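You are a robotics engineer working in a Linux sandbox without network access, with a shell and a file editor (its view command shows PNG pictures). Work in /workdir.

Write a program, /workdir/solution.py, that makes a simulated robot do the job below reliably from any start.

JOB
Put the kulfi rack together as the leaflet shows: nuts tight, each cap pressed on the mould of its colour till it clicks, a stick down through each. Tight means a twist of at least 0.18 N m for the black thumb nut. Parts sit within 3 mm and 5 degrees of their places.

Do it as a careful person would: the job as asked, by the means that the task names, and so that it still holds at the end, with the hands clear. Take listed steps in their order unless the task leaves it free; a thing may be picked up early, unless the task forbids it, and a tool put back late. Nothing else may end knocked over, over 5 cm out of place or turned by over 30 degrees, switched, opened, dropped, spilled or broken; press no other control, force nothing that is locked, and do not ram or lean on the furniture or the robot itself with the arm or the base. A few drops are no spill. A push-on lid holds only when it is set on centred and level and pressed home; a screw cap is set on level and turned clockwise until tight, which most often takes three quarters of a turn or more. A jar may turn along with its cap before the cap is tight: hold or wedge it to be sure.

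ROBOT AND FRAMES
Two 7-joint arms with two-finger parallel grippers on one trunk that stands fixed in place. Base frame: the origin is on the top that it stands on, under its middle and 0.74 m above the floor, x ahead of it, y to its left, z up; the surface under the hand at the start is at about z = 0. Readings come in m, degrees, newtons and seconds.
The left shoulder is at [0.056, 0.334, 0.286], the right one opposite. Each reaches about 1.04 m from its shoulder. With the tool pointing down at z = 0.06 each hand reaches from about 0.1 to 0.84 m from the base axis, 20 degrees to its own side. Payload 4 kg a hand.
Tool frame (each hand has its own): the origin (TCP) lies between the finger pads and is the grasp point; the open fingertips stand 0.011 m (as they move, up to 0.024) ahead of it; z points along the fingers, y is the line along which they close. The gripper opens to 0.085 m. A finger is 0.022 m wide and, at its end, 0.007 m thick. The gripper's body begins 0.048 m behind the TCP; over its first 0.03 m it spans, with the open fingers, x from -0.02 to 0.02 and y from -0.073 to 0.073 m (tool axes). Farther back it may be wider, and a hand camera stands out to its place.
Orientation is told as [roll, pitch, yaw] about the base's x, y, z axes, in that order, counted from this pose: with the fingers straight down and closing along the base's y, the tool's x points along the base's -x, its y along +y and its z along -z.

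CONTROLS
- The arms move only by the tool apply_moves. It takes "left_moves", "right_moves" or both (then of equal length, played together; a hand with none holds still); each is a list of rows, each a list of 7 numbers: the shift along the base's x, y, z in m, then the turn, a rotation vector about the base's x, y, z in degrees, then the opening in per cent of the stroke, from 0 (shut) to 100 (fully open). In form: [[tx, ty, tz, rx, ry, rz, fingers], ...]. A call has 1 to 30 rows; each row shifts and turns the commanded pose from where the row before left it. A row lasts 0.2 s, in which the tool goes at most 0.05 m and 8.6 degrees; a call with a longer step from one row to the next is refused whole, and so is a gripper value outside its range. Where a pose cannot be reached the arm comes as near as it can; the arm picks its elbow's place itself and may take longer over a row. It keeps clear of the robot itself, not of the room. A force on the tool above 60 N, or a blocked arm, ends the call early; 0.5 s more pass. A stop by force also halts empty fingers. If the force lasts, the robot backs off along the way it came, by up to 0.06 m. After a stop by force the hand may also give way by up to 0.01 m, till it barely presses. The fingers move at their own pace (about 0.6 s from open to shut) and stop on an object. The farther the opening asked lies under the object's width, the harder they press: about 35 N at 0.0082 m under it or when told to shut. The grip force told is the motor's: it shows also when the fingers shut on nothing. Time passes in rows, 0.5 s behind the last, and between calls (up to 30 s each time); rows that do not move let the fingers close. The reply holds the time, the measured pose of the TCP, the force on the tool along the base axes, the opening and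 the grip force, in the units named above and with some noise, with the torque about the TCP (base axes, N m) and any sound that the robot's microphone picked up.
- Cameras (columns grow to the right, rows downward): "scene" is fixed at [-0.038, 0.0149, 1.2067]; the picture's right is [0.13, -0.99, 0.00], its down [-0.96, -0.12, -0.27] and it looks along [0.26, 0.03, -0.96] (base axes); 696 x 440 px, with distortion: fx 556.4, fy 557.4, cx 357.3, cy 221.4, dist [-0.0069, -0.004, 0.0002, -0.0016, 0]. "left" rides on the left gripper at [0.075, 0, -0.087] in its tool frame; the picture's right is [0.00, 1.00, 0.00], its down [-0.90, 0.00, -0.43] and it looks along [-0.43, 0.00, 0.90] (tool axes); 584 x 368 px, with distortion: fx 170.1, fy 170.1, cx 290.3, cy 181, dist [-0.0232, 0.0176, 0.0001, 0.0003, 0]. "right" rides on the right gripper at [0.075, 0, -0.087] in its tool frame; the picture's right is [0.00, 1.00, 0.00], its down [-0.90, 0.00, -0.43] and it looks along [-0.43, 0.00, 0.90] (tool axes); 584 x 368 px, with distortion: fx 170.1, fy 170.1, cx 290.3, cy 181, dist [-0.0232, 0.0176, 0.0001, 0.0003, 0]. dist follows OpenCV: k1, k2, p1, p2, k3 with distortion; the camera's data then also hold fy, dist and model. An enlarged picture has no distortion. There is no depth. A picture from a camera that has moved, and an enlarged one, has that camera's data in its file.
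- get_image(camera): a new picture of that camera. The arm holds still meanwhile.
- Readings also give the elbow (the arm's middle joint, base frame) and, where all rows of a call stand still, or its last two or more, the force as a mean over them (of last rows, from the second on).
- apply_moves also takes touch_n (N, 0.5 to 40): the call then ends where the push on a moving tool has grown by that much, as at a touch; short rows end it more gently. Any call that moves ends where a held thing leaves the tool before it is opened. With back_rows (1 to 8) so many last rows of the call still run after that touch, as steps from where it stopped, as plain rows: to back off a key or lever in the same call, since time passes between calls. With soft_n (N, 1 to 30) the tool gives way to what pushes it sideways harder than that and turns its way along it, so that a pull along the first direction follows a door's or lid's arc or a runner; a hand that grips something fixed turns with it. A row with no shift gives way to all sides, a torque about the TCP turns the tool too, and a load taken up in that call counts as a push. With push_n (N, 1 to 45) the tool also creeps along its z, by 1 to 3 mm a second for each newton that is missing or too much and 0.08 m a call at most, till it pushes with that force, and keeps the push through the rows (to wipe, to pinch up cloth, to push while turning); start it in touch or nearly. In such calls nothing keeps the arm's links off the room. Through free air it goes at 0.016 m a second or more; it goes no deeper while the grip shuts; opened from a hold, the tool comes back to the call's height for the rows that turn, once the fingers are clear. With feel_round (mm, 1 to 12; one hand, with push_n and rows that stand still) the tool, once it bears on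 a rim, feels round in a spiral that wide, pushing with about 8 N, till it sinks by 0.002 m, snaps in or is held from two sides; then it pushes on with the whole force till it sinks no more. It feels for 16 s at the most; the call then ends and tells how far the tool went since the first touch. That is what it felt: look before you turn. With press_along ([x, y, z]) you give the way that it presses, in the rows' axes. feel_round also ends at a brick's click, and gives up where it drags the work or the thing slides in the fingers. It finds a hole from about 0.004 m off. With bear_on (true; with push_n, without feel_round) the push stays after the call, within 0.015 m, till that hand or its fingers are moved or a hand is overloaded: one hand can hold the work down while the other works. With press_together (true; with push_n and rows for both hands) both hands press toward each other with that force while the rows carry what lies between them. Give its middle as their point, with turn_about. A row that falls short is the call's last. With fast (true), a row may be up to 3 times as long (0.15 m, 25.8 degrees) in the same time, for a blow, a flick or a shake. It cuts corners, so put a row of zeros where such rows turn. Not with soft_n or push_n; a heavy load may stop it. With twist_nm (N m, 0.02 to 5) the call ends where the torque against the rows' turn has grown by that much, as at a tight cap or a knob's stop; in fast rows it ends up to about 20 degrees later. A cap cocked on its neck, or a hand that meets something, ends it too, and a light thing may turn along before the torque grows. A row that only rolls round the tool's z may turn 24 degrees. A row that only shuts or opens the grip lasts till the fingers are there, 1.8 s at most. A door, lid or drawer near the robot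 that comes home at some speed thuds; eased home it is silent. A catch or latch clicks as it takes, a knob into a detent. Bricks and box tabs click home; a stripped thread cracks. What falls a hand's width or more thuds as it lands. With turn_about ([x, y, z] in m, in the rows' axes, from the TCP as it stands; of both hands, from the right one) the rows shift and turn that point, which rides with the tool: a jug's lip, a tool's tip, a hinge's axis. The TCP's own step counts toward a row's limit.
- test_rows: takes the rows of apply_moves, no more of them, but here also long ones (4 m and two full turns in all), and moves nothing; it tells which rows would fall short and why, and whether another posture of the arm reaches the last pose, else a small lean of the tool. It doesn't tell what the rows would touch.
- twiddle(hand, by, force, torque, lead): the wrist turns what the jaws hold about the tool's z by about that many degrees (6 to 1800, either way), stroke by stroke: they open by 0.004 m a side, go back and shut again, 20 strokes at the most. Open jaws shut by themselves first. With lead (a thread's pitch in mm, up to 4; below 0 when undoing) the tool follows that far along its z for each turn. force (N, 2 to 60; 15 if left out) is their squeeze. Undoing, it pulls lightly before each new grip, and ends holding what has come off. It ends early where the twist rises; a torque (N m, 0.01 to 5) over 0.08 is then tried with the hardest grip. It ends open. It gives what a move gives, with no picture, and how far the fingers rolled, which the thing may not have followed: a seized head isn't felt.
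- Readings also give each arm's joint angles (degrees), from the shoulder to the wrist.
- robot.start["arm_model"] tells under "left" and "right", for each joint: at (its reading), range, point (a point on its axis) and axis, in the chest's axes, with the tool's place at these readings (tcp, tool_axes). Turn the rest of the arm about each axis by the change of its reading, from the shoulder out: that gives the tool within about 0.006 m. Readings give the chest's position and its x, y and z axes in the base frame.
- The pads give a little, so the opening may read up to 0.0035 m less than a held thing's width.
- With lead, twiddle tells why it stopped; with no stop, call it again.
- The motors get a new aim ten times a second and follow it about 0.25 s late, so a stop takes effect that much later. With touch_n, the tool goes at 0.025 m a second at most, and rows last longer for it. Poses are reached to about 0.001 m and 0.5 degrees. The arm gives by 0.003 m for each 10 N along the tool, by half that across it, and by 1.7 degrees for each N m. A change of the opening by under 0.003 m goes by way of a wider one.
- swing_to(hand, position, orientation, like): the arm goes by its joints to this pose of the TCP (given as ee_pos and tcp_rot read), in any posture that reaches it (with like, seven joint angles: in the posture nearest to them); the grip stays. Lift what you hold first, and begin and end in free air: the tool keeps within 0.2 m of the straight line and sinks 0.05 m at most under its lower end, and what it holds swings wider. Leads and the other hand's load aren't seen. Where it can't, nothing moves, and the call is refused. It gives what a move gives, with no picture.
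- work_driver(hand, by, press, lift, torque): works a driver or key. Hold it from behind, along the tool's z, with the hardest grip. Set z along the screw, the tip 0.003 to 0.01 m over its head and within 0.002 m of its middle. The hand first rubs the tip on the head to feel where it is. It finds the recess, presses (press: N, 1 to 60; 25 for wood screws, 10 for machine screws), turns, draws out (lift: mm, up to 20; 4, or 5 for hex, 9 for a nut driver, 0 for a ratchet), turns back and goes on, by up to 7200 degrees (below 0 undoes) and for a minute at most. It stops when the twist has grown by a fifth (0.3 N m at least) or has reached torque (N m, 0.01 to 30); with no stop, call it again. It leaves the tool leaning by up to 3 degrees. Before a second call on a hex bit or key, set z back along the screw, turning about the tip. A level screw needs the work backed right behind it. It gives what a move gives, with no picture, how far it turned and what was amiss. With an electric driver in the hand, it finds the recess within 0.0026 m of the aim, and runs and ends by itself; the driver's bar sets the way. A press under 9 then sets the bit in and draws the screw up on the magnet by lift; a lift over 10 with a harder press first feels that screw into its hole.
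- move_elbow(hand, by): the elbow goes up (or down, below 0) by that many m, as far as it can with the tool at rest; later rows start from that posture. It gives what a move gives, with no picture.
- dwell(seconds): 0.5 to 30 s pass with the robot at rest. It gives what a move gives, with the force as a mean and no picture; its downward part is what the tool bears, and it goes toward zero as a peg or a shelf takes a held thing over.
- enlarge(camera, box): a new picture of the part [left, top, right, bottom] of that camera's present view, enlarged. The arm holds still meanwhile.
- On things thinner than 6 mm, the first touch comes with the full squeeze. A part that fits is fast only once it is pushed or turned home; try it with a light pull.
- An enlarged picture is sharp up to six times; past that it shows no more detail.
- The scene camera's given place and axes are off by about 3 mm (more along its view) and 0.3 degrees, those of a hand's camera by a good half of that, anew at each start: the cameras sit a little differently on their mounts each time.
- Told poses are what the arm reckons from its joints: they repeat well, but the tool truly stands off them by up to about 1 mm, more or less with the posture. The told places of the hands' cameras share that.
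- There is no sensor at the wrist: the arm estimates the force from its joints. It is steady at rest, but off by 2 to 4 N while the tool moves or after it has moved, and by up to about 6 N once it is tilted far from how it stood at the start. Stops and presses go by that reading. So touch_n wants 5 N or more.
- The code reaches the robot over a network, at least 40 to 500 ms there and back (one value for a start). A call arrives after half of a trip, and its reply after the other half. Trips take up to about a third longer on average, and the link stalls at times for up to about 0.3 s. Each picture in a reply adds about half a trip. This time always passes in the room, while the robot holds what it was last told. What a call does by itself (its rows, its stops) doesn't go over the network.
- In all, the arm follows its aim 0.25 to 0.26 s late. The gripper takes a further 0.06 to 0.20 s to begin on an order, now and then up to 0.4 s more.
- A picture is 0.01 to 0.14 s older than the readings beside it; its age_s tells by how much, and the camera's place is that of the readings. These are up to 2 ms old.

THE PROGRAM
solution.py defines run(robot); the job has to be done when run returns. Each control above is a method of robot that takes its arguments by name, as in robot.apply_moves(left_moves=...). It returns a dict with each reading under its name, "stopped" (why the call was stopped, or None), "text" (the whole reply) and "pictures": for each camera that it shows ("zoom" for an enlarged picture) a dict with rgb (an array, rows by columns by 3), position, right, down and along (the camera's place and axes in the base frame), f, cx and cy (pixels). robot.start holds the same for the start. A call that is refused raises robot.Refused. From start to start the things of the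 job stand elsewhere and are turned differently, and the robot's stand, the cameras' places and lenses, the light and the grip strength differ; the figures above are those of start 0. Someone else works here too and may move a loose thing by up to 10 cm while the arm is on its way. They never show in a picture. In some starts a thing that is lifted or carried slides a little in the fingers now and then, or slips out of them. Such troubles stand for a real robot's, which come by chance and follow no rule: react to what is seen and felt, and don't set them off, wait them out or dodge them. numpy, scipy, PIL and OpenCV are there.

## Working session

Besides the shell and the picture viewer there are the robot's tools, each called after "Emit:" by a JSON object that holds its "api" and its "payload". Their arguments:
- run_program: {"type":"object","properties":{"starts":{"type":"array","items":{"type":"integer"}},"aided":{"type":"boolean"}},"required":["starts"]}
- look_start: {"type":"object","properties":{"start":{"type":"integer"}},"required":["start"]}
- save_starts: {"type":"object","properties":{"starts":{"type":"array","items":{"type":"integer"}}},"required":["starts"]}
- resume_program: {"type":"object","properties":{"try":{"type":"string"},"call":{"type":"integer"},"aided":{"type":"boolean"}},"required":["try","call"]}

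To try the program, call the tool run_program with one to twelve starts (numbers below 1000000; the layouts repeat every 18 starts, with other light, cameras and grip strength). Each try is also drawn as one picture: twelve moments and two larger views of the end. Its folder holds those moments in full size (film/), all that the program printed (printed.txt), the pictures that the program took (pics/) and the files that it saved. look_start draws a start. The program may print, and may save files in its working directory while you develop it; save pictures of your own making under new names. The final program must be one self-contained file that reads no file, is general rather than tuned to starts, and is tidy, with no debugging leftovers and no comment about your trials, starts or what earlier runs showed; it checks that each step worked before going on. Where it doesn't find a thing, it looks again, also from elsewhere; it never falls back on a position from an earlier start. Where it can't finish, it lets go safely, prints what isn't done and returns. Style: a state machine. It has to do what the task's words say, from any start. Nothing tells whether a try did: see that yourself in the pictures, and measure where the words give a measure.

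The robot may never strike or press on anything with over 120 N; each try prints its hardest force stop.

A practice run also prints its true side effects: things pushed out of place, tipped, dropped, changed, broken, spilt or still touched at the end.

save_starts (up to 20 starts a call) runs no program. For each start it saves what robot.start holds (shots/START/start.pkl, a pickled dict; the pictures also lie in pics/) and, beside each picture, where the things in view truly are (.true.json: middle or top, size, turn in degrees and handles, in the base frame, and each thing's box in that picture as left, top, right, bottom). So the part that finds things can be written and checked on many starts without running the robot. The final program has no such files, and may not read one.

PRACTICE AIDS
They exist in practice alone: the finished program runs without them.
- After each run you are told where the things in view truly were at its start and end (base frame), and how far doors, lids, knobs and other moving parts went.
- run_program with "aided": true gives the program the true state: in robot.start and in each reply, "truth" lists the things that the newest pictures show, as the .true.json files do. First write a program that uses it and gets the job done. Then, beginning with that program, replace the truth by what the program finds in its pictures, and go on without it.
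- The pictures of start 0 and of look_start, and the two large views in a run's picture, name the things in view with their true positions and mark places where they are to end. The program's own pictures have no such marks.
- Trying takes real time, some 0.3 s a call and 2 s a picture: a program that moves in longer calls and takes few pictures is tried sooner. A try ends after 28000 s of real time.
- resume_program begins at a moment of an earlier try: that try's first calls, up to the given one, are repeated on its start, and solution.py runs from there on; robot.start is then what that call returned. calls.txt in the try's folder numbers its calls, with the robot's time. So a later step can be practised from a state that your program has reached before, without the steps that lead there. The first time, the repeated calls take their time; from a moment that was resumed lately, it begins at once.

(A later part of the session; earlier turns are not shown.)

```bash
cd /workdir && cat src/30_vision.py
```

```text
# ---------------------------------------------------------------------------------------------- vision

# Each look's hue in degrees, its tolerance, and the range of saturation over which it sets in.
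HUES = {"pink": (-8, 30, 0.15, 0.4), "orange": (65, 24, 0.35, 0.7), "green": (160, 38, 0.2, 0.42),
        "blue": (232, 30, 0.3, 0.6), "bamboo": (78, 22, 0.1, 0.3)}
AREA = np.array([[-0.08, -0.88], [0.76, 0.88]])
PAD_DEPTH = 0.115  # how far the finger pads, on which a hand's camera is trued, are ahead of it


def level(value, knee):
    """Rises from 0 toward 1 and is half way at the knee."""
    value = np.maximum(value, 0)
    return value / (value + knee)


class View:
    """An undistorted picture with its camera's pose."""

    def __init__(self, picture, side, correction):
        self.side = side
        self.rgb = np.float32(picture["rgb"]) / 255
        self.logs = np.log(cv2.GaussianBlur(self.rgb, (0, 0), 0.7) + 0.04)
        axes = Rotation.from_matrix(np.transpose([picture[k] for k in ("right", "down", "along")])).as_matrix()
        self.camera = correction @ Pose(picture["position"], axes)
        self.f, self.centre = picture["f"], np.array([picture["cx"], picture["cy"]])
        self.clear = np.pad(np.ones_like(self.rgb[3:-3, 3:-3, 0]), 3)
        self.cache = {}  # for one look at a time, to spare memory

    def without(self, solids):
        """The same view, less what these clouds of points cover."""
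        view = copy(self)
        view.clear = self.clear.copy()
        for points in solids:
            points = points[self.depth(points) > 0.02]
            if len(points):
                cv2.fillConvexPoly(view.clear, cv2.convexHull(np.int32(self.project(points).round())), 0)
        return view

    def depth(self, points):
        return (points - self.camera.p) @ self.camera.axis

    def project(self, points):
        local = self.camera.local(points)
        return local[..., :2] / np.maximum(local[..., 2:], MM) * self.f + self.centre

    @staticmethod
    def read(image, pixels):
        return cv2.remap(image, np.float32(pixels).clip(-9, 9999), None, cv2.INTER_LINEAR)

    def shows(self, points):
        return (self.read(self.clear, self.project(points)[None])[0] > 0.9) & (self.depth(points) > 0.02)

    def likeness(self, look):
        """A picture that is high where a thing of that look shows, by about 1 over its surroundings."""
        if look not in self.cache:
            self.cache.clear()
            r, g, b = cv2.split(self.logs)
            if look in HUES:
                hue, tolerance, dull, strong = HUES[look]
                saturation, angle = cv2.cartToPolar((r - g) * 0.707, (r + g - 2 * b) * 0.408, angleInDegrees=True)
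                self.cache[look] = (np.clip((saturation - dull) / (strong - dull), 0, 1)
                                    * np.clip(2 - 2 * np.abs(wrap(angle - hue)) / tolerance, 0, 1)
                                    * (0.4 + np.exp(cv2.max(cv2.max(r, g), b))))
            else:
                self.cache[look] = {"bright": g, "dark": -g, "black": 2 * np.clip(b - r, -0.3, 0.15) - g}[look]
        return self.cache[look]

    def slopes(self, look, blur):
        """The gradients, across and down, of the three colours and the likeness."""
        key = look, max(0, round(np.log2(blur / 0.8)))
        if key not in self.cache:
            sigma = 0.8 * 2 ** key[1]
            smooth = cv2.GaussianBlur(np.dstack([self.rgb, self.likeness(look)]), (0, 0), sigma)
            self.cache[key] = [cv2.Sobel(smooth, -1, *order, ksize=1, scale=1.5 * sigma) for order in ((1, 0), (0, 1))]
        return self.cache[key]

    def edge_at(self, look, blur, pixels, outward):
        """Across each row's outward direction: the contrast, how clean an edge it is, and how the likeness drops."""
        across, down = (self.read(image, pixels) for image in self.slopes(look, blur))
        nx, ny = np.float32(outward.T)[:, :, None, None]
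        normal, along = across * nx + down * ny, across * ny - down * nx
        contrast = norm(normal[..., :3])
        return contrast, level(contrast - 1.5 * norm(along[..., :3]), 0.02), level(-normal[..., 3], 0.05)


def ray_hits(faces, eye, points, beyond):
    """Which of the rays from the eye to the points, drawn out to `beyond` times their length, pass through a solid."""
    slope = (points - eye) @ faces[:, :3].T + 1e-12
    crossing = -(faces[:, :3] @ eye + faces[:, 3] + 0.2 * MM) / slope
    return np.where(slope < 0, crossing, 0).max(axis=1) < np.where(slope > 0, crossing, beyond).min(axis=1)


def marks_from(eye, shape):
    """The dashes of a shape's lines that show from a point of its frame; the look lies to the left of each."""
    hidden = [ray_hits(faces, eye, shape.marks.mean(axis=1), 1) for faces in shape.faces]
    return shape.marks[~np.any(hidden, axis=0)]


def silhouette_from(eye, shape):
    """The dashes along a round shape's silhouette; flat shapes go by their lines alone."""
    found = [np.zeros((0, 2, 3))]
    sight = Pose(eye, turn_onto(Z, shape.middle - eye))
    for k, solid in enumerate([] if shape.period else map(np.vstack, shape.solids)):
        local = sight.local(solid)
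        rim = cv2.convexHull(np.float32(local[:, :2] / local[:, 2:]), clockwise=True, returnPoints=False)
        pieces = dashes(solid[rim.ravel()], shape.grain / 2)
        for faces in shape.faces[:k] + shape.faces[k + 1:]:
            pieces = pieces[~ray_hits(faces, eye, pieces.mean(axis=1), 2)]
        found.append(pieces)
    return np.vstack(found)


def visible_edges(thing, pose, views, others):
    """For each view that shows some: the points on the thing's edges, and their outward directions in the picture."""
    for view in views:
        eye = pose.local(view.camera.p)
        pieces = pose(np.vstack([marks_from(eye, thing.shape), silhouette_from(eye, thing.shape)]))
        pieces = pieces[view.shows(pieces.mean(axis=1))] if len(pieces) else pieces
        sight = unit(pose(thing.shape.middle) - view.camera.p)
        for other in others:
            if norm(np.cross(other.middle - view.camera.p, sight)) < other.shape.radius + thing.shape.radius:
                for faces in other.shape.faces:
                    local = other.pose.local(pieces.mean(axis=1))
                    pieces = pieces[~ray_hits(faces, other.pose.local(view.camera.p), local, 1)]
        if len(pieces) >= 10:
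            along = unit(np.diff(view.project(pieces), axis=1)[:, 0])
            yield view, pieces.mean(axis=1), along[:, ::-1] * (-1, 1)


def pixel_rates(view, points, frame):
    """How the points' pixels move with a shift (per metre) or a turn (per degree) on the frame's axes."""
    motions = list(frame.R.T) + [np.radians(np.cross(axis, points - frame.p)) for axis in frame.R.T]
    return np.stack([view.project(points + 1e-5 * m) - view.project(points) for m in motions], axis=-1) * 1e5


@dataclass
class Match:
    pose: Pose
    support: float = 0.0  # from 0 to 1: how well the pictures bear out the edges that should show
    shown: int = 0        # how many points on its edges should show

    @property
    def evidence(self):
        return (self.support - 0.2) * self.shown


def fit(thing, start, views, shift, swing, others=(), frame=None):
    """Lays a thing's edges on those in the pictures; it may shift (mm) and swing (degrees) so far on the frame's axes."""
    frame = frame or Pose(start(thing.shape.middle))
    slack = np.r_[np.multiply(shift, MM), swing] + 1e-6

    def moved(by):
        return frame @ Pose(by[:3], turn(by[3:6])) @ frame.inverse @ start

    sweep = slack * np.repeat([1, np.radians(thing.shape.radius) / 2], 3)
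    step = 0.7 * MM
    while np.prod(2 * np.round(sweep / step) + 1) > 1500:
        step *= 1.15
    counts = np.round(sweep / step).astype(int)
    trials = np.array(list(product(*(range(-n, n + 1) for n in counts)))) / np.maximum(counts, 1)
    scores = np.zeros(len(trials))
    for view, points, outward in visible_edges(thing, start, views, others):
        points, outward = (values[::1 + len(values) // 80] for values in (points, outward))
        pixels = view.project(points)[:, None] + (pixel_rates(view, points, frame) @ (trials * slack).T).swapaxes(1, 2)
        scale = view.f / view.depth(points).mean()
        _, clean, drop = view.edge_at(thing.look, 0.4 * step * scale, pixels, outward)
        scores += (clean * (0.3 + 0.7 * drop)).sum(axis=0)

    # Each hand's camera may also be turned a little on its mount: two more unknowns for each.
    change = np.r_[slack * trials[np.argmax(scores * (1 - 0.03 * norm(trials) ** 2))], np.zeros(4)]
    firmness = np.diag(9 / np.r_[slack, np.full(4, 0.8)] ** 2)
    for tolerance in np.geomspace(max(step, 1.5 * MM), 0.3 * MM, 4):
        peaks = [edge_peaks(thing.look, tolerance, frame, change, *seen)
                 for seen in visible_edges(thing, moved(change), views, others)]
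        if not peaks:
            return Match(start)
        rates, offsets, strengths = map(np.concatenate, zip(*peaks))
        rows = np.arange(len(rates))
        for _ in range(8):
            pull = strengths * np.exp(-0.5 * (offsets - (rates @ change)[:, None]) ** 2)
            best = pull.argmax(axis=1)
            weighted = rates.T * pull[rows, best] * 40 / len(rows)
            change = np.linalg.solve(weighted @ rates + firmness, weighted @ offsets[rows, best])
    return Match(moved(change), pull[rows, best].sum() / (len(rows) + 10), len(rows))


def edge_peaks(look, tolerance, frame, change, view, points, outward):
    """The edges beside each point: how the point moves across them, their offsets (in tolerances) and strengths."""
    depth = view.depth(points)
    width = max(1.0, tolerance * view.f / depth.mean())
    swivel = outward * (np.radians(view.f) * (1 - PAD_DEPTH / depth))[:, None]
    rates = np.hstack([np.einsum("ni,nik->nk", outward, pixel_rates(view, points, frame))]
                      + [swivel * (side == view.side) for side in SIDES]) / width
    offsets = np.linspace(-3, 3, 19) + (rates[:, 6:] @ change[6:])[:, None]
    pixels = view.project(points)[:, None] + outward[:, None] * offsets[..., None] * width
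    contrast, clean, drop = view.edge_at(look, width / 3, pixels, outward)
    drop = cv2.dilate(drop, np.ones((1, 1 + 2 * int(1 + 5 / width)), np.uint8))  # colour is less sharp than brightness
    before, here, after = contrast[:, :-2], contrast[:, 1:-1], contrast[:, 2:]
    crest = (here > before) & (here >= after)
    between = crest * (after - before) / np.maximum(4 * here - 2 * before - 2 * after, 1e-9) / 3
    return (rates, offsets[:, 1:-1] + between + (rates[:, :6] @ change[:6])[:, None],
            (clean * (0.3 + 0.7 * drop))[:, 1:-1] * crest)


def swung_stick(view, pose, pivot, slide):
    """A held stick's pose, swung about the pivot's y until its tip is where its two edges end in the picture.

    To one camera, sliding looks like swinging: a stick that seems too long by no more than `slide` is left as it is.
    """
    angles = np.arange(-16, 16.1, 0.25)
    poses = [pivot @ Pose(R=turn(Y * angle)) @ pivot.inverse @ pose for angle in angles]
    tips, flanks = np.array([pose.p for pose in poses]), []
    for side in (pivot.R @ Y, pivot.R @ -Y):
        pixels = view.project(tips[:, None] + np.linspace(1.9 * MM, 3.3 * MM, 6)[:, None] * side)
        _, clean, drop = view.edge_at("bamboo", 1, pixels, unit(pixels[:, -1] - pixels[:, 0]))
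        flanks.append((clean * (0.3 + 0.7 * drop)).max(axis=1))
    band = (np.minimum(np.sqrt(flanks[0] * flanks[1]), 0.3) - 0.13) * view.shows(tips)
    *lengths, shortest, longest = norm(view.project(np.vstack([tips, pose.p, pose(-Z * slide)])) - view.project(pivot.p))
    outward = np.argsort(lengths)
    end = outward[np.cumsum(band[outward]).argmax()]
    swung = 2.5 < abs(angles[end]) < 16 and not shortest < lengths[end] < longest
    return poses[end] if swung and view.shows(tips)[end - 1:end + 2].all() else pose


def plan_view(views, look, z, cell):
    """The views' likeness, laid together on a level plane; its rows run along x and its columns along y."""
    xs, ys = (np.arange(low, high, cell, dtype=np.float32) for low, high in AREA.T)
    total = np.zeros((len(xs), len(ys), 2), np.float32)
    for view in views:
        lens = np.array([[view.f, 0, view.centre[0]], [0, view.f, view.centre[1]], [0, 0, 1]])
        plane = np.c_[Y * cell, X * cell, np.r_[AREA[0], z] - view.camera.p]
        layers = cv2.GaussianBlur(np.dstack([view.likeness(look) * view.clear, view.clear]), (0, 0),
                                  0.4 * cell * view.f / view.camera.p[2])
        laid = cv2.warpPerspective(layers, lens @ view.camera.R.T @ plane, (len(ys), len(xs)),
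                                   flags=cv2.INTER_LINEAR | cv2.WARP_INVERSE_MAP)
        dx, dy, dz = (np.float32(a - b) for a, b in zip((xs[:, None], ys, z), view.camera.p))
        ahead = dx * view.camera.axis[0] + dy * view.camera.axis[1] + dz * view.camera.axis[2] > 0
        total += laid * (ahead / (dx ** 2 + dy ** 2 + dz ** 2))[..., None]
    return np.where(total[..., 1] > 0.1, total[..., 0] / np.maximum(total[..., 1], 0.1), np.nan)


def search(thing, tilt, floor, views, others, count):
    """The likeliest poses, at most `count`, of a thing that rests at this tilt anywhere on the table."""
    shape, cell = thing.shape, thing.shape.grain
    rest = shape.resting(0, 0, floor, 0, tilt)
    pieces = rest((marks_from if shape.period else silhouette_from)(rest.local(Z * 5), shape))
    pieces = pieces[np.linspace(0, len(pieces) - 1, 48 if shape.period else 24).astype(int)]
    points, outward = pieces.mean(axis=1), unit(np.cross(pieces[:, 1] - pieces[:, 0], Z))
    heights = np.round(points[:, 2] / (2 * cell)) * 2 * cell
    margin = int(shape.radius / cell) + 3
    covers = [other.pose(np.vstack([dashes(loop, 4 * MM)[:, 0] for loop in solid]))
              for other in others for solid in other.shape.solids if other.pose(solid[-1])[:, 2].max() > floor + 0.01]
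    views = [view.without(covers) for view in views]
    maps = {z: np.pad(plan_view(views, thing.look, z, cell), margin, constant_values=np.nan) for z in set(heights)}

    def shifted(z, offset):
        i, j = np.round(offset[:2] / cell).astype(int)
        return maps[z][margin + i:i - margin, margin + j:j - margin]

    span = 360 if 0 < tilt < 180 else shape.period
    best = best_yaw = np.zeros_like(shifted(heights[0], np.zeros(2)))
    for yaw in np.linspace(0, span, 1 + int(np.radians(span) * shape.radius / (2 * cell)), endpoint=False):
        R, score = turn(Z * yaw), np.zeros_like(best)
        for z, point, out in zip(heights, points @ R.T, outward @ R.T * 1.3 * cell):
            drop = np.clip(shifted(z, point - out) - shifted(z, point + out), -0.4, 0.4)
            score += cv2.patchNaNs(drop, 0)
        best_yaw, best = np.where(score > best, yaw, best_yaw), np.maximum(score, best)
    poses = []
    while len(poses) < count and best.max() > 0.05 * len(points):
        i, j = np.unravel_index(best.argmax(), best.shape)
        poses.append(shape.resting(*(AREA[0] + (i * cell, j * cell)), floor, best_yaw[i, j], tilt))
        cv2.circle(best, (int(j), int(i)), 9, 0, -1)
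    return poses


def spread(*ranges):
    return np.stack(np.meshgrid(*ranges), axis=-1).reshape(-1, 3) * MM


def round_trials(thing, near, views):
    """Places near a point where something of a round part's look stands out, and all ways in which it may be turned."""
    shape, across, salience = thing.shape, np.arange(-70, 70, 2.5), 0
    places = spread(across, across, range(3, 150, 6)) + near * (1, 1, 0)
    for view in views:
        size = 0.3 * np.ptp(shape.corners[:, 1]) * view.f / view.depth(near)
        fine, coarse = (cv2.GaussianBlur(view.likeness(thing.look), (0, 0), sigma) for sigma in (size, 3 * size))
        salience += view.read((fine - coarse).clip(0, 0.3) * view.clear, view.project(places.reshape(len(across), -1, 3)))
    step = min(25, np.degrees(6 * MM / shape.radius))
    return (places[np.argsort(-salience.ravel())[:1200]],
            [turn(Z * yaw) @ turn(Y * tilt) for tilt in np.arange(0, 91 if shape is STICK else 181, 15)
             for yaw in np.linspace(0, 360, 1 + int(360 * np.sin(np.radians(tilt)) / step), endpoint=False)])


def guide_trials(guess):
    """Places and turns round a guess that has the guide lying level, and that may be off by a whole hole."""
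    across = np.arange(-9, 10, 3)
    places = guess.at_height(0)(spread(np.r_[across - 58, across, across + 58], across, range(2, 70, 5)))
    return places, [guess.R @ turn(Z * yaw) @ turn(Y * pitch) @ turn(X * roll)
                    for yaw, pitch, roll in product((-3, 0, 3), range(-25, 26, 5), range(-45, 46, 15))]


def hunt(thing, places, turns, views, others):
    """The best match of a part that has its middle near one of the places and is turned nearly by one of the turns."""
    shape, centre, trials = thing.shape, places.mean(axis=0), []
    for R in turns:
        pose, scores = Pose(centre - R @ shape.middle, R), np.zeros(len(places))
        for view, points, outward in visible_edges(thing, pose, views, ()):
            points, outward = (values[::1 + len(values) // 30] for values in (points, outward))
            pixels = view.project(points[:, None] + (places - centre))
            _, clean, drop = view.edge_at(thing.look, MM * view.f / view.depth(centre), pixels, outward)
            scores += (clean * (0.3 + 0.7 * drop)).mean(axis=0)
        trials.append(Match(pose.shifted(places[scores.argmax()] - centre), scores.max()))
    # The second round lets a long part slide along its length.
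    lengthwise, coarse = 0.3 * np.ptp(shape.corners, axis=0) / MM, min(10, np.degrees(12 * MM / shape.radius))
    for count, shift, swing in ((10, (5, 5, 6), coarse), (3, lengthwise, 1), (3, (2, 2, 3), coarse / 2)):
        starts = [trial.pose for trial in sorted(trials, key=lambda trial: -trial.support)[:count]]
        trials = [fit(thing, start, views, shift, (swing,) * 3, others, start @ Pose(shape.middle)) for start in starts]
    return max(trials, key=lambda trial: trial.support)
```

```bash
cd /workdir && cat src/40_table.py src/50_space.py
```

```text
# ------------------------------------------------------------------------------------ what stands where

# The support that a thing needs to be believed, to be measured, to be found, and to be told from a like thing next to it.
FAINT, SEEN, FOUND, SURE = 0.21, 0.3, 0.38, 0.58
BOTH_SIDES = 0.48  # what a fallen stick needs, since any straight edge bears out one of its sides
NEAREST_WALL = 0.65


def follow_up(thing, start, views, others=(), reach=8):
    """Fits a resting thing near a pose, keeping its height and tilt nearly as they are."""
    if thing.shape is STICK:
        swing = (5, 5, 5)
    elif thing.shape.period and not thing.shape.holds:
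        swing = (0.2, 0.2, 3)
    else:
        upright = abs(wrap(start.tilt, 180)) < 1
        swing = (0.3, 0.3, 3 * bool(thing.shape.period)) if upright else (6, 6, 10)
    return fit(thing, start, views, (reach, reach, 3 if thing.shape.period else 1), swing, others)


def likelier(expected, free, margin=0.1):
    """The match that keeps to what was expected, unless the freer one is clearly better."""
    return free if free.support > expected.support + margin else expected


def apart(points, taken):
    """The points that are near neither an earlier one nor one that is taken."""
    kept = []
    for point in points:
        if all(norm((point - other)[:2]) > 0.04 for other in kept + taken):
            kept.append(point)
    return kept


def sits(part, goal):
    """Whether a part is in its place, all along its length; a stick has play in its cap."""
    ends = np.array([X * x * MM for x in POSTS]) if part.shape is GUIDE else part.shape.middle[None]
    misses = norm(part.pose(ends)[:, None] - goal(ends)).min(axis=1)
    play = 2 if part.shape is STICK else 1
    return misses.max() < 3 * MM * play and angle_between(part.pose.axis, goal.axis) < 5 * play


class Table:
    """The things on the table, as far as the cameras have shown them."""

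    def __init__(self):
        self.rack = Thing(BASE, "bright")
        self.trays = [Thing(BLACK_TRAY, "dark"), Thing(BROWN_TRAY, "dark")]
        # The things of one group can be taken for each other, so they are searched for together.
        self.groups = [[Thing(LEAFLET, "bright")], [self.rack, Thing(GUIDE, "bright")], self.trays]
        self.groups += [[Thing(CAP, colour), Thing(MOULD, colour)] for colour in COLOURS]
        self.groups += [[Thing(STICK, "bamboo") for _ in SOCKETS], [Thing(NUT, "black") for _ in POSTS]]
        self.seats = leaflet_seats()

    @property
    def things(self):
        return [thing for group in self.groups for thing in group]

    def others(self, *left_out):
        return [thing for thing in self.things if thing.found and thing not in left_out]

    def fitted(self):
        return [seat.part for seat in self.seats if seat.part]

    def alike(self, kind):
        return [thing for thing in self.things if (thing.shape, thing.look) == (kind.shape, kind.look)]

    def loose_for(self, seat):
        return [part for part in self.alike(seat) if part not in self.fitted()]

    def doubtful(self):
        return [thing for thing in self.things if thing.leads and thing not in self.fitted()]

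    def floor(self, point):
        """The height of the table, tray or base plate under a point."""
        for thing, height in [(tray, TRAY_FLOOR) for tray in self.trays] + [(self.rack, 8 * MM)]:
            if thing.spans(point):
                return height
        return 0.0

    def wall(self):
        """How far ahead the wall is at least: it stands behind the leaflet."""
        leaflet = self.groups[0][0]
        return max(NEAREST_WALL, leaflet.pose(LEAFLET.corners)[:, 0].max() + 0.02 if leaflet.pose else 0)

    def covered(self, point):
        return any(thing.spans(point) for thing in self.things)

    def way_out(self, part):
        """The level shift that brings a fallen part out from under the guide's edge."""
        x, y, z = self.rack.pose.local(part.pose(part.shape.corners)).T / MM
        side = np.sign(y.mean()) * (abs(y.mean()) > 25 and self.rack.shape is RACK)
        return self.rack.pose.R @ Y * side * MM * (31 - side * y[(np.abs(x) < 140) & (z < 49)]).max(initial=0)

    def goal(self, seat):
        """Where the seat's part belongs now."""
        return (seat.on.part if seat.on else self.rack).pose @ seat.place

    def holes(self):
        """The holes in which the sticks stand ready."""
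        return [self.trays[1].pose @ hole for hole in STICK_HOLES if self.trays[1].found]

    def open_seats(self, part):
        """The seats that a part may have fallen into."""
        return [seat for seat in self.seats
                if not seat.part and part in self.loose_for(seat) and (seat.on.part if seat.on else self.rack.found)]

    def hole_at(self, pose):
        return next((hole for hole in self.holes() if norm(hole.p - pose.p) < 12 * MM and pose.tilt < 10), None)

    def note(self, thing, pose):
        if thing is self.rack:
            # The base looks the same from both ends: its first socket is taken to be the one on the robot's left.
            if abs(wrap(pose.yaw - (thing.pose.yaw if thing.pose else -100))) > 90:
                pose = pose @ flat(0, 0, yaw=180)
            for part in self.fitted():
                part.pose = pose @ thing.pose.inverse @ part.pose
        thing.pose, thing.found = pose, True

    def fill(self, seat, part):
        seat.part, part.pose, part.found = part, self.goal(seat), True
        if seat.shape is GUIDE:
            # From here on, base and guide are one thing to the cameras.
            self.rack.shape = RACK
            self.groups = [[thing for thing in group if thing is not part] for group in self.groups]

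    def track(self, thing, views, start):
        """Measures a thing that should be near a pose, and tells whether it is."""
        others = self.others(thing)
        match = follow_up(thing, start, views, others)
        if thing.shape.holds and (thing.shape is not STICK or match.support <= SEEN):
            swing = (1, 4, 4) if thing.shape.period else (12, 12, 12)
            match = likelier(match, fit(thing, start, views, (10, 10, 10), swing, others))
        if match.support > SEEN:
            self.note(thing, match.pose)
        elif match.shown and thing not in self.fitted():
            thing.found = False
        return match.support > SEEN

    def review(self, views, near=None, held=None):
        """Checks that the loose things are where they were, searches for the missing, and tells if any had gone."""
        gone = False
        for thing in self.others(held, *self.fitted()):
            if near is None or norm((thing.middle - near)[:2]) < 0.15 + thing.shape.radius:
                match = follow_up(thing, thing.pose, views, self.others(thing), reach=6)
                if match.shown * thing.shape.grain > 5 * thing.shape.radius and match.support < FAINT:
                    thing.found, gone = False, True
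        for group in self.groups:
            missing = [thing for thing in group if not thing.found and (thing.pose or near is None)]
            if missing:
                self.locate(missing, views)
        return gone

    def guesses(self, thing, views):
        """Rough poses at which a thing may be; one that was seen before and is lost may also have fallen over."""
        shape = thing.shape
        if shape is STICK:
            yield from self.holes()
        if thing.pose and not shape.holds:
            yield thing.pose
        floors = [0.02 if shape is GUIDE else 0.0]
        if thing.pose and shape.holds:
            floors.append(0.053)
        for tilt, floor in product(shape.tilts if thing.pose else (0,), floors):
            for pose in search(thing, tilt, floor, views, self.others(), 8 if shape is NUT else 3):
                if shape.holds and not floor:
                    pose = pose.shifted(Z * self.floor(pose(shape.middle)))
                yield pose
                if shape.period == 360:
                    yield pose @ flat(0, 0, yaw=180)

    def without_twins(self, thing, views):
        """The views, less the known things of the same kind, which could be taken for this one."""
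        outline = thing.shape.corners + 5 * MM * unit(thing.shape.corners * (1, 1, 0))
        twins = [twin.pose(outline) for twin in self.alike(thing) if twin.found and twin is not thing]
        return [view.without(twins) for view in views]

    def merit(self, shape, match):
        """A match's support: less where it has the thing fallen over, and more where it has a stick in its hole."""
        expected = shape is STICK and self.hole_at(match.pose) is not None
        return match.support - 0.08 * (match.pose.tilt > 20) + (FOUND - FAINT) * expected

    def locate(self, missing, views):
        """Searches the views for these things; the best match is taken first."""
        views = self.without_twins(missing[0], views)
        offers = [(thing.shape, follow_up(thing, pose, views, self.others()))
                  for thing in {thing.shape: thing for thing in missing}.values()
                  for pose in self.guesses(thing, views)]
        offers.sort(key=lambda offer: -self.merit(*offer))
        last_seen = {thing: [thing.middle] if thing.pose else [] for thing in missing}
        for shape, match in offers:
            takers = [thing for thing in missing if thing.shape is shape and not thing.found]
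            if takers and self.merit(shape, match) > FOUND and self.vacant(takers[0], match.pose):
                self.note(takers[0], match.pose)
        for thing in missing:
            if thing.shape.holds and (last_seen[thing] or not thing.found):
                places = [match.pose(shape.middle) for shape, match in offers if shape is thing.shape]
                likeliest = apart([thing.middle] + places if thing.found else places, thing.looked_at)[:2]
                thing.leads = apart(likeliest + last_seen[thing], thing.looked_at)

    def examine(self, part, lead, views):
        """Makes out, from close views, whether a part is at a place and how it lies there."""
        shape, others, views = part.shape, self.others(part), self.without_twins(part, views)
        if shape is GUIDE:
            guesses = (follow_up(part, pose, views, others) for pose in self.guesses(part, views))
            trials = guide_trials(max(guesses, key=lambda match: match.evidence, default=Match(Pose(lead))).pose)
        else:
            trials = round_trials(part, lead, views)
        free = hunt(part, *trials, views, others)
        x, y, height = middle = free.pose(shape.middle)
        starts = self.holes() * (shape is STICK) + [self.goal(seat) for seat in self.open_seats(part)]
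        for tilt in shape.tilts:
            yaws = heading(free.pose.axis) + np.arange(0, 360, 20) if 0 < tilt < 180 else [free.pose.yaw]
            for pose in (shape.resting(x, y, self.floor(middle), yaw, tilt) for yaw in yaws):
                perch = height - pose(shape.middle)[2]
                starts.append(pose.shifted(Z * perch * (perch > 15 * MM)))
        resting = max((follow_up(part, start, views, others) for start in starts), key=lambda match: match.evidence)
        match = likelier(resting, free, 0 if shape is STICK else 0.1)
        needed = SURE if not self.vacant(part, match.pose) else BOTH_SIDES if shape is STICK else FOUND
        part.found = bool(match.support > needed)
        if part.found:
            part.pose, part.leads, part.looked_at = match.pose, [], []
        return part.found

    def vacant(self, thing, pose):
        """Whether no other thing of that look is known to be at this place."""
        room = 0.012 if thing.shape is STICK else thing.shape.radius * (0.5 if thing.shape.period else 1.2)
        return all(norm(other.middle - pose(thing.shape.middle)) > room
                   for other in self.others(thing) if other.look == thing.look)


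# ------------------------------------------------------------------------------------ ways for the arms

WIDEST_ROLL = 146    # either way from 180, at which the camera faces away from the shoulder
SHORTEST_ARC, LONGEST_ARC = 60, 210  # of one stroke on a nut
TRAVEL_HEIGHT = 0.1  # over every loose part but the sticks
CLEAR_HEIGHT = 0.18  # over the sticks too
LIFT = 0.06
SHELF_DEPTH, SHELF_HEIGHT, SHELF_END_HEIGHT = 0.32, 0.672, 0.64  # its end panel, on the left, hangs lower
OPEN_BY = 16 * MM    # how much wider than a part the fingers are as they come and go


def box_corners(low, high):
    return np.where(np.array(list(product((0, 1), repeat=3)))[:, None], high, low)


def sweep(side, start, end):
    """Tool poses, half a row apart, from one stance to another."""
    rough = [pose_of(side, stance) for stance in np.linspace(start, end, 5)]
    count = int(4 * max(rows_needed(a, b) for a, b in zip(rough, rough[1:])) + 0.99)
    return [pose_of(side, stance) for stance in np.linspace(start, end, 2 * count + 1)[1:]]


def screwed(tool, angle):
    """The tool pose after it has turned a nut clockwise by an angle."""
    hold = NUT.holds[0]
    pivot = tool(Z * (fingertip(hold.width) - hold.depth))
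    return Pose(pivot, turn(-Z * angle)) @ tool.shifted(-pivot)


def offset(a, b):
    """The shift and the turn from one pose to another."""
    return np.r_[b.p - a.p, turn_vector(b.R @ a.R.T)]


def rows_needed(a, b, step=0.045):
    return max(norm(offset(a, b).reshape(2, 3)) / (step, 8.2))


class Space:
    """The room that an arm has, with its fingers at an opening and maybe a part in them.

    Plans keep a little spare from the arm's limits, so that they still hold once things are measured closely.
    """

    def __init__(self, table, side, opening, left_out=(), load=None, spare=0.0):
        things = table.others(*left_out)
        self.side, self.spare = side, spare
        self.points = np.vstack([MOUNTS.skin] + [thing.pose(thing.shape.skin) for thing in things])
        self.tall = self.points[(self.points[:, 2] > 0.1) & (norm((self.points - shoulder(side))[:, :2]) > 0.07)][::4]
        self.wall = table.wall() - spare
        self.bodies = [(Pose(), *hand_boxes(opening))]
        if load:
            shape, grip = load
            self.bodies.append((grip, shape.corners.min(axis=0)[None], shape.corners.max(axis=0)[None], np.zeros(1)))

    def extent(self, tool, direction):
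        """How far the hand and its load reach in a direction."""
        return max(((tool @ frame)(box_corners(low, high)) @ direction + padding).max()
                   for frame, low, high, padding in self.bodies)

    def above(self, tool, entry=0.0):
        """The pose over this one at which ways begin and end."""
        lowest = -self.extent(tool, -Z)
        height = np.clip(lowest + max(LIFT, entry + 0.025), TRAVEL_HEIGHT, CLEAR_HEIGHT)
        return tool.shifted(Z * max(0, height - lowest))

    def gap(self, tool):
        """How near the hand and its load come to anything but the table; gaps over 0.03 m count as that."""
        near = self.points[self.points[:, 2] > -self.extent(tool, -Z) - 0.03]
        gap = min(0.03, self.wall - 0.01 - self.extent(tool, X))
        for frame, lows, highs, paddings in self.bodies:
            local = (tool @ frame).local(near)
            local = local[np.all((local > lows.min(axis=0) - 0.075) & (local < highs.max(axis=0) + 0.03), axis=1)]
            outside = np.maximum(lows[:, None] - local, local - highs[:, None]).clip(0)
            gap = (norm(outside) - paddings[:, None]).min(initial=gap)
        return gap

    def reaches(self, tool):
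        """Whether the arm can hold this pose with its links clear of the shelf, the wall and all else."""
        joints = arm_links(self.side, tool)
        span, bend = joints[2] - joints[0], angle_between(joints[2] - joints[1], tool.axis)
        if not (0.258 + self.spare < norm(span) < 0.72 - self.spare and norm(span[:2]) > 0.15 and bend < 112):
            return False
        links = np.linspace(joints[:-1], joints[1:], 10).reshape(-1, 3)
        x, y, z = links.T
        ceiling = np.where(y > 0.33, SHELF_END_HEIGHT, SHELF_HEIGHT)
        to_shelf = norm(np.c_[self.wall - SHELF_DEPTH - x, ceiling - z].clip(0)).min()
        return to_shelf > 0.06 and min(self.wall - x.max(), norm(self.tall[:, None] - links).min()) > 0.056

    def admits(self, tool, gap):
        """Whether the arm can work at this pose, with such a gap round the hand."""
        rolls = stance_of(self.side, tool)[ROLL] - 180, joint_angles(self.side, tool)[6]
        return np.abs(rolls).max() < WIDEST_ROLL - self.spare / MM and self.reaches(tool) and self.gap(tool) > gap

    def cost(self, tool, screwing=False):
        """How awkward it is to come straight down to this pose, and maybe turn there; infinite where it can't be done."""
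        if not (self.extent(tool, -Z) < 0 and self.admits(tool, self.spare / 8) and self.reaches(tool.shifted(Z * LIFT))):
            return np.inf
        room = min(self.gap(tool.shifted(Z * rise)) for rise in np.linspace(10 * MM, LIFT, 3))
        arc = self.free_arc(tool) if screwing else LONGEST_ARC
        if room <= self.spare / 2 or arc < SHORTEST_ARC + self.spare / MM:
            return np.inf
        roll, lean = stance_of(self.side, tool)[ROLL], 180 - tool.tilt
        strain = np.interp(norm(tool(-Z * HAND_LENGTH) - shoulder(self.side)), (0.26, 0.29, 0.5, 0.72), (1.5, 0, 0, 2))
        turning = (LONGEST_ARC - arc) / 30 + 3 * (screwing and lean > 2)
        return lean / 10 + (lean / 50) ** 2 + abs(roll - 180) / 150 + max(0, 5 - room / (2 * MM)) + strain + turning

    def viewpoints(self, point):
        """Tool poses from which the camera sees a point from up to four sides."""
        bearing, found = heading(point - shoulder(self.side)), []
        rolls = [hand_axes(bearing + 180 + roll) for roll in (0, 45, -45, 90, -90, 130, -130)]
        for quarter in bearing + np.arange(45, 360, 90):
            tools = (Pose(point + turn(Z * (quarter + aside)) @ X * 0.1 - R @ EYE.p, R).at_height(height)
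                     for height, R, aside in product((0.24, 0.2), rolls, (0, 25, -25)))
            found += islice((tool for tool in tools if self.admits(tool, 0.021)), 1)
        return found

    def free_arc(self, tool):
        """How far the hand can turn a nut clockwise from this pose."""
        arc = 0
        while arc < LONGEST_ARC and self.admits(screwed(tool, arc + 15), 6 * MM):
            arc += 15
        return arc

    def route(self, start, goal):
        """A clear way that goes up, across and down, as legs of tool poses; None if there is none."""
        ends = np.array([stance_of(self.side, tool) for tool in (start, goal)])
        lowest = TRAVEL_HEIGHT + max(tool.p[2] + self.extent(tool, -Z) for tool in (start, goal))

        def passable(tool):
            gone, left = (norm((tool.p - end.p)[:2]) + MM * norm(offset(tool, end)[3:]) for end in (start, goal))
            rising = gone < MM and tool.p[2] > start.p[2]
            return self.reaches(tool) and (rising or self.gap(tool) > min(0.02, gone / 4, left / 4))

        @cache
        def leg(a, b):
            tools = sweep(self.side, a, b)
            return tools[1::2] if all(map(passable, tools[2::5] + tools)) else None

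        lanes, rises = (None, 0.3, 0.25, 0.36, 0.44), (0, 0.025, 0.055, 0.09, 0.13, 0.19)
        for lane, rise, level_way in product(lanes, rises, (False, True)):
            tops = ends.copy()
            tops[:, HEIGHT] = lowest + rise if level_way else np.maximum(ends[:, HEIGHT], lowest + rise)
            in_lane = tops.copy()
            if lane:
                # A wrist that is behind the shoulder gives it a wide berth.
                x, y = (tops[:, :2] - shoulder(self.side)[:2]).T
                in_lane[:, WRIST_X] = lane
                in_lane[:, WRIST_Y] += np.sign(y) * (0.04 - x).clip(0)
            stances = [tuple(stance) for stance in (ends[0], tops[0], *in_lane, tops[1], ends[1])]
            if all(leg(*stances[k:k + 2]) is not None for k in (0, 4, 1, 3, 2)):
                return [leg(a, b) for a, b in zip(stances, stances[1:]) if leg(a, b)]
        return None
```

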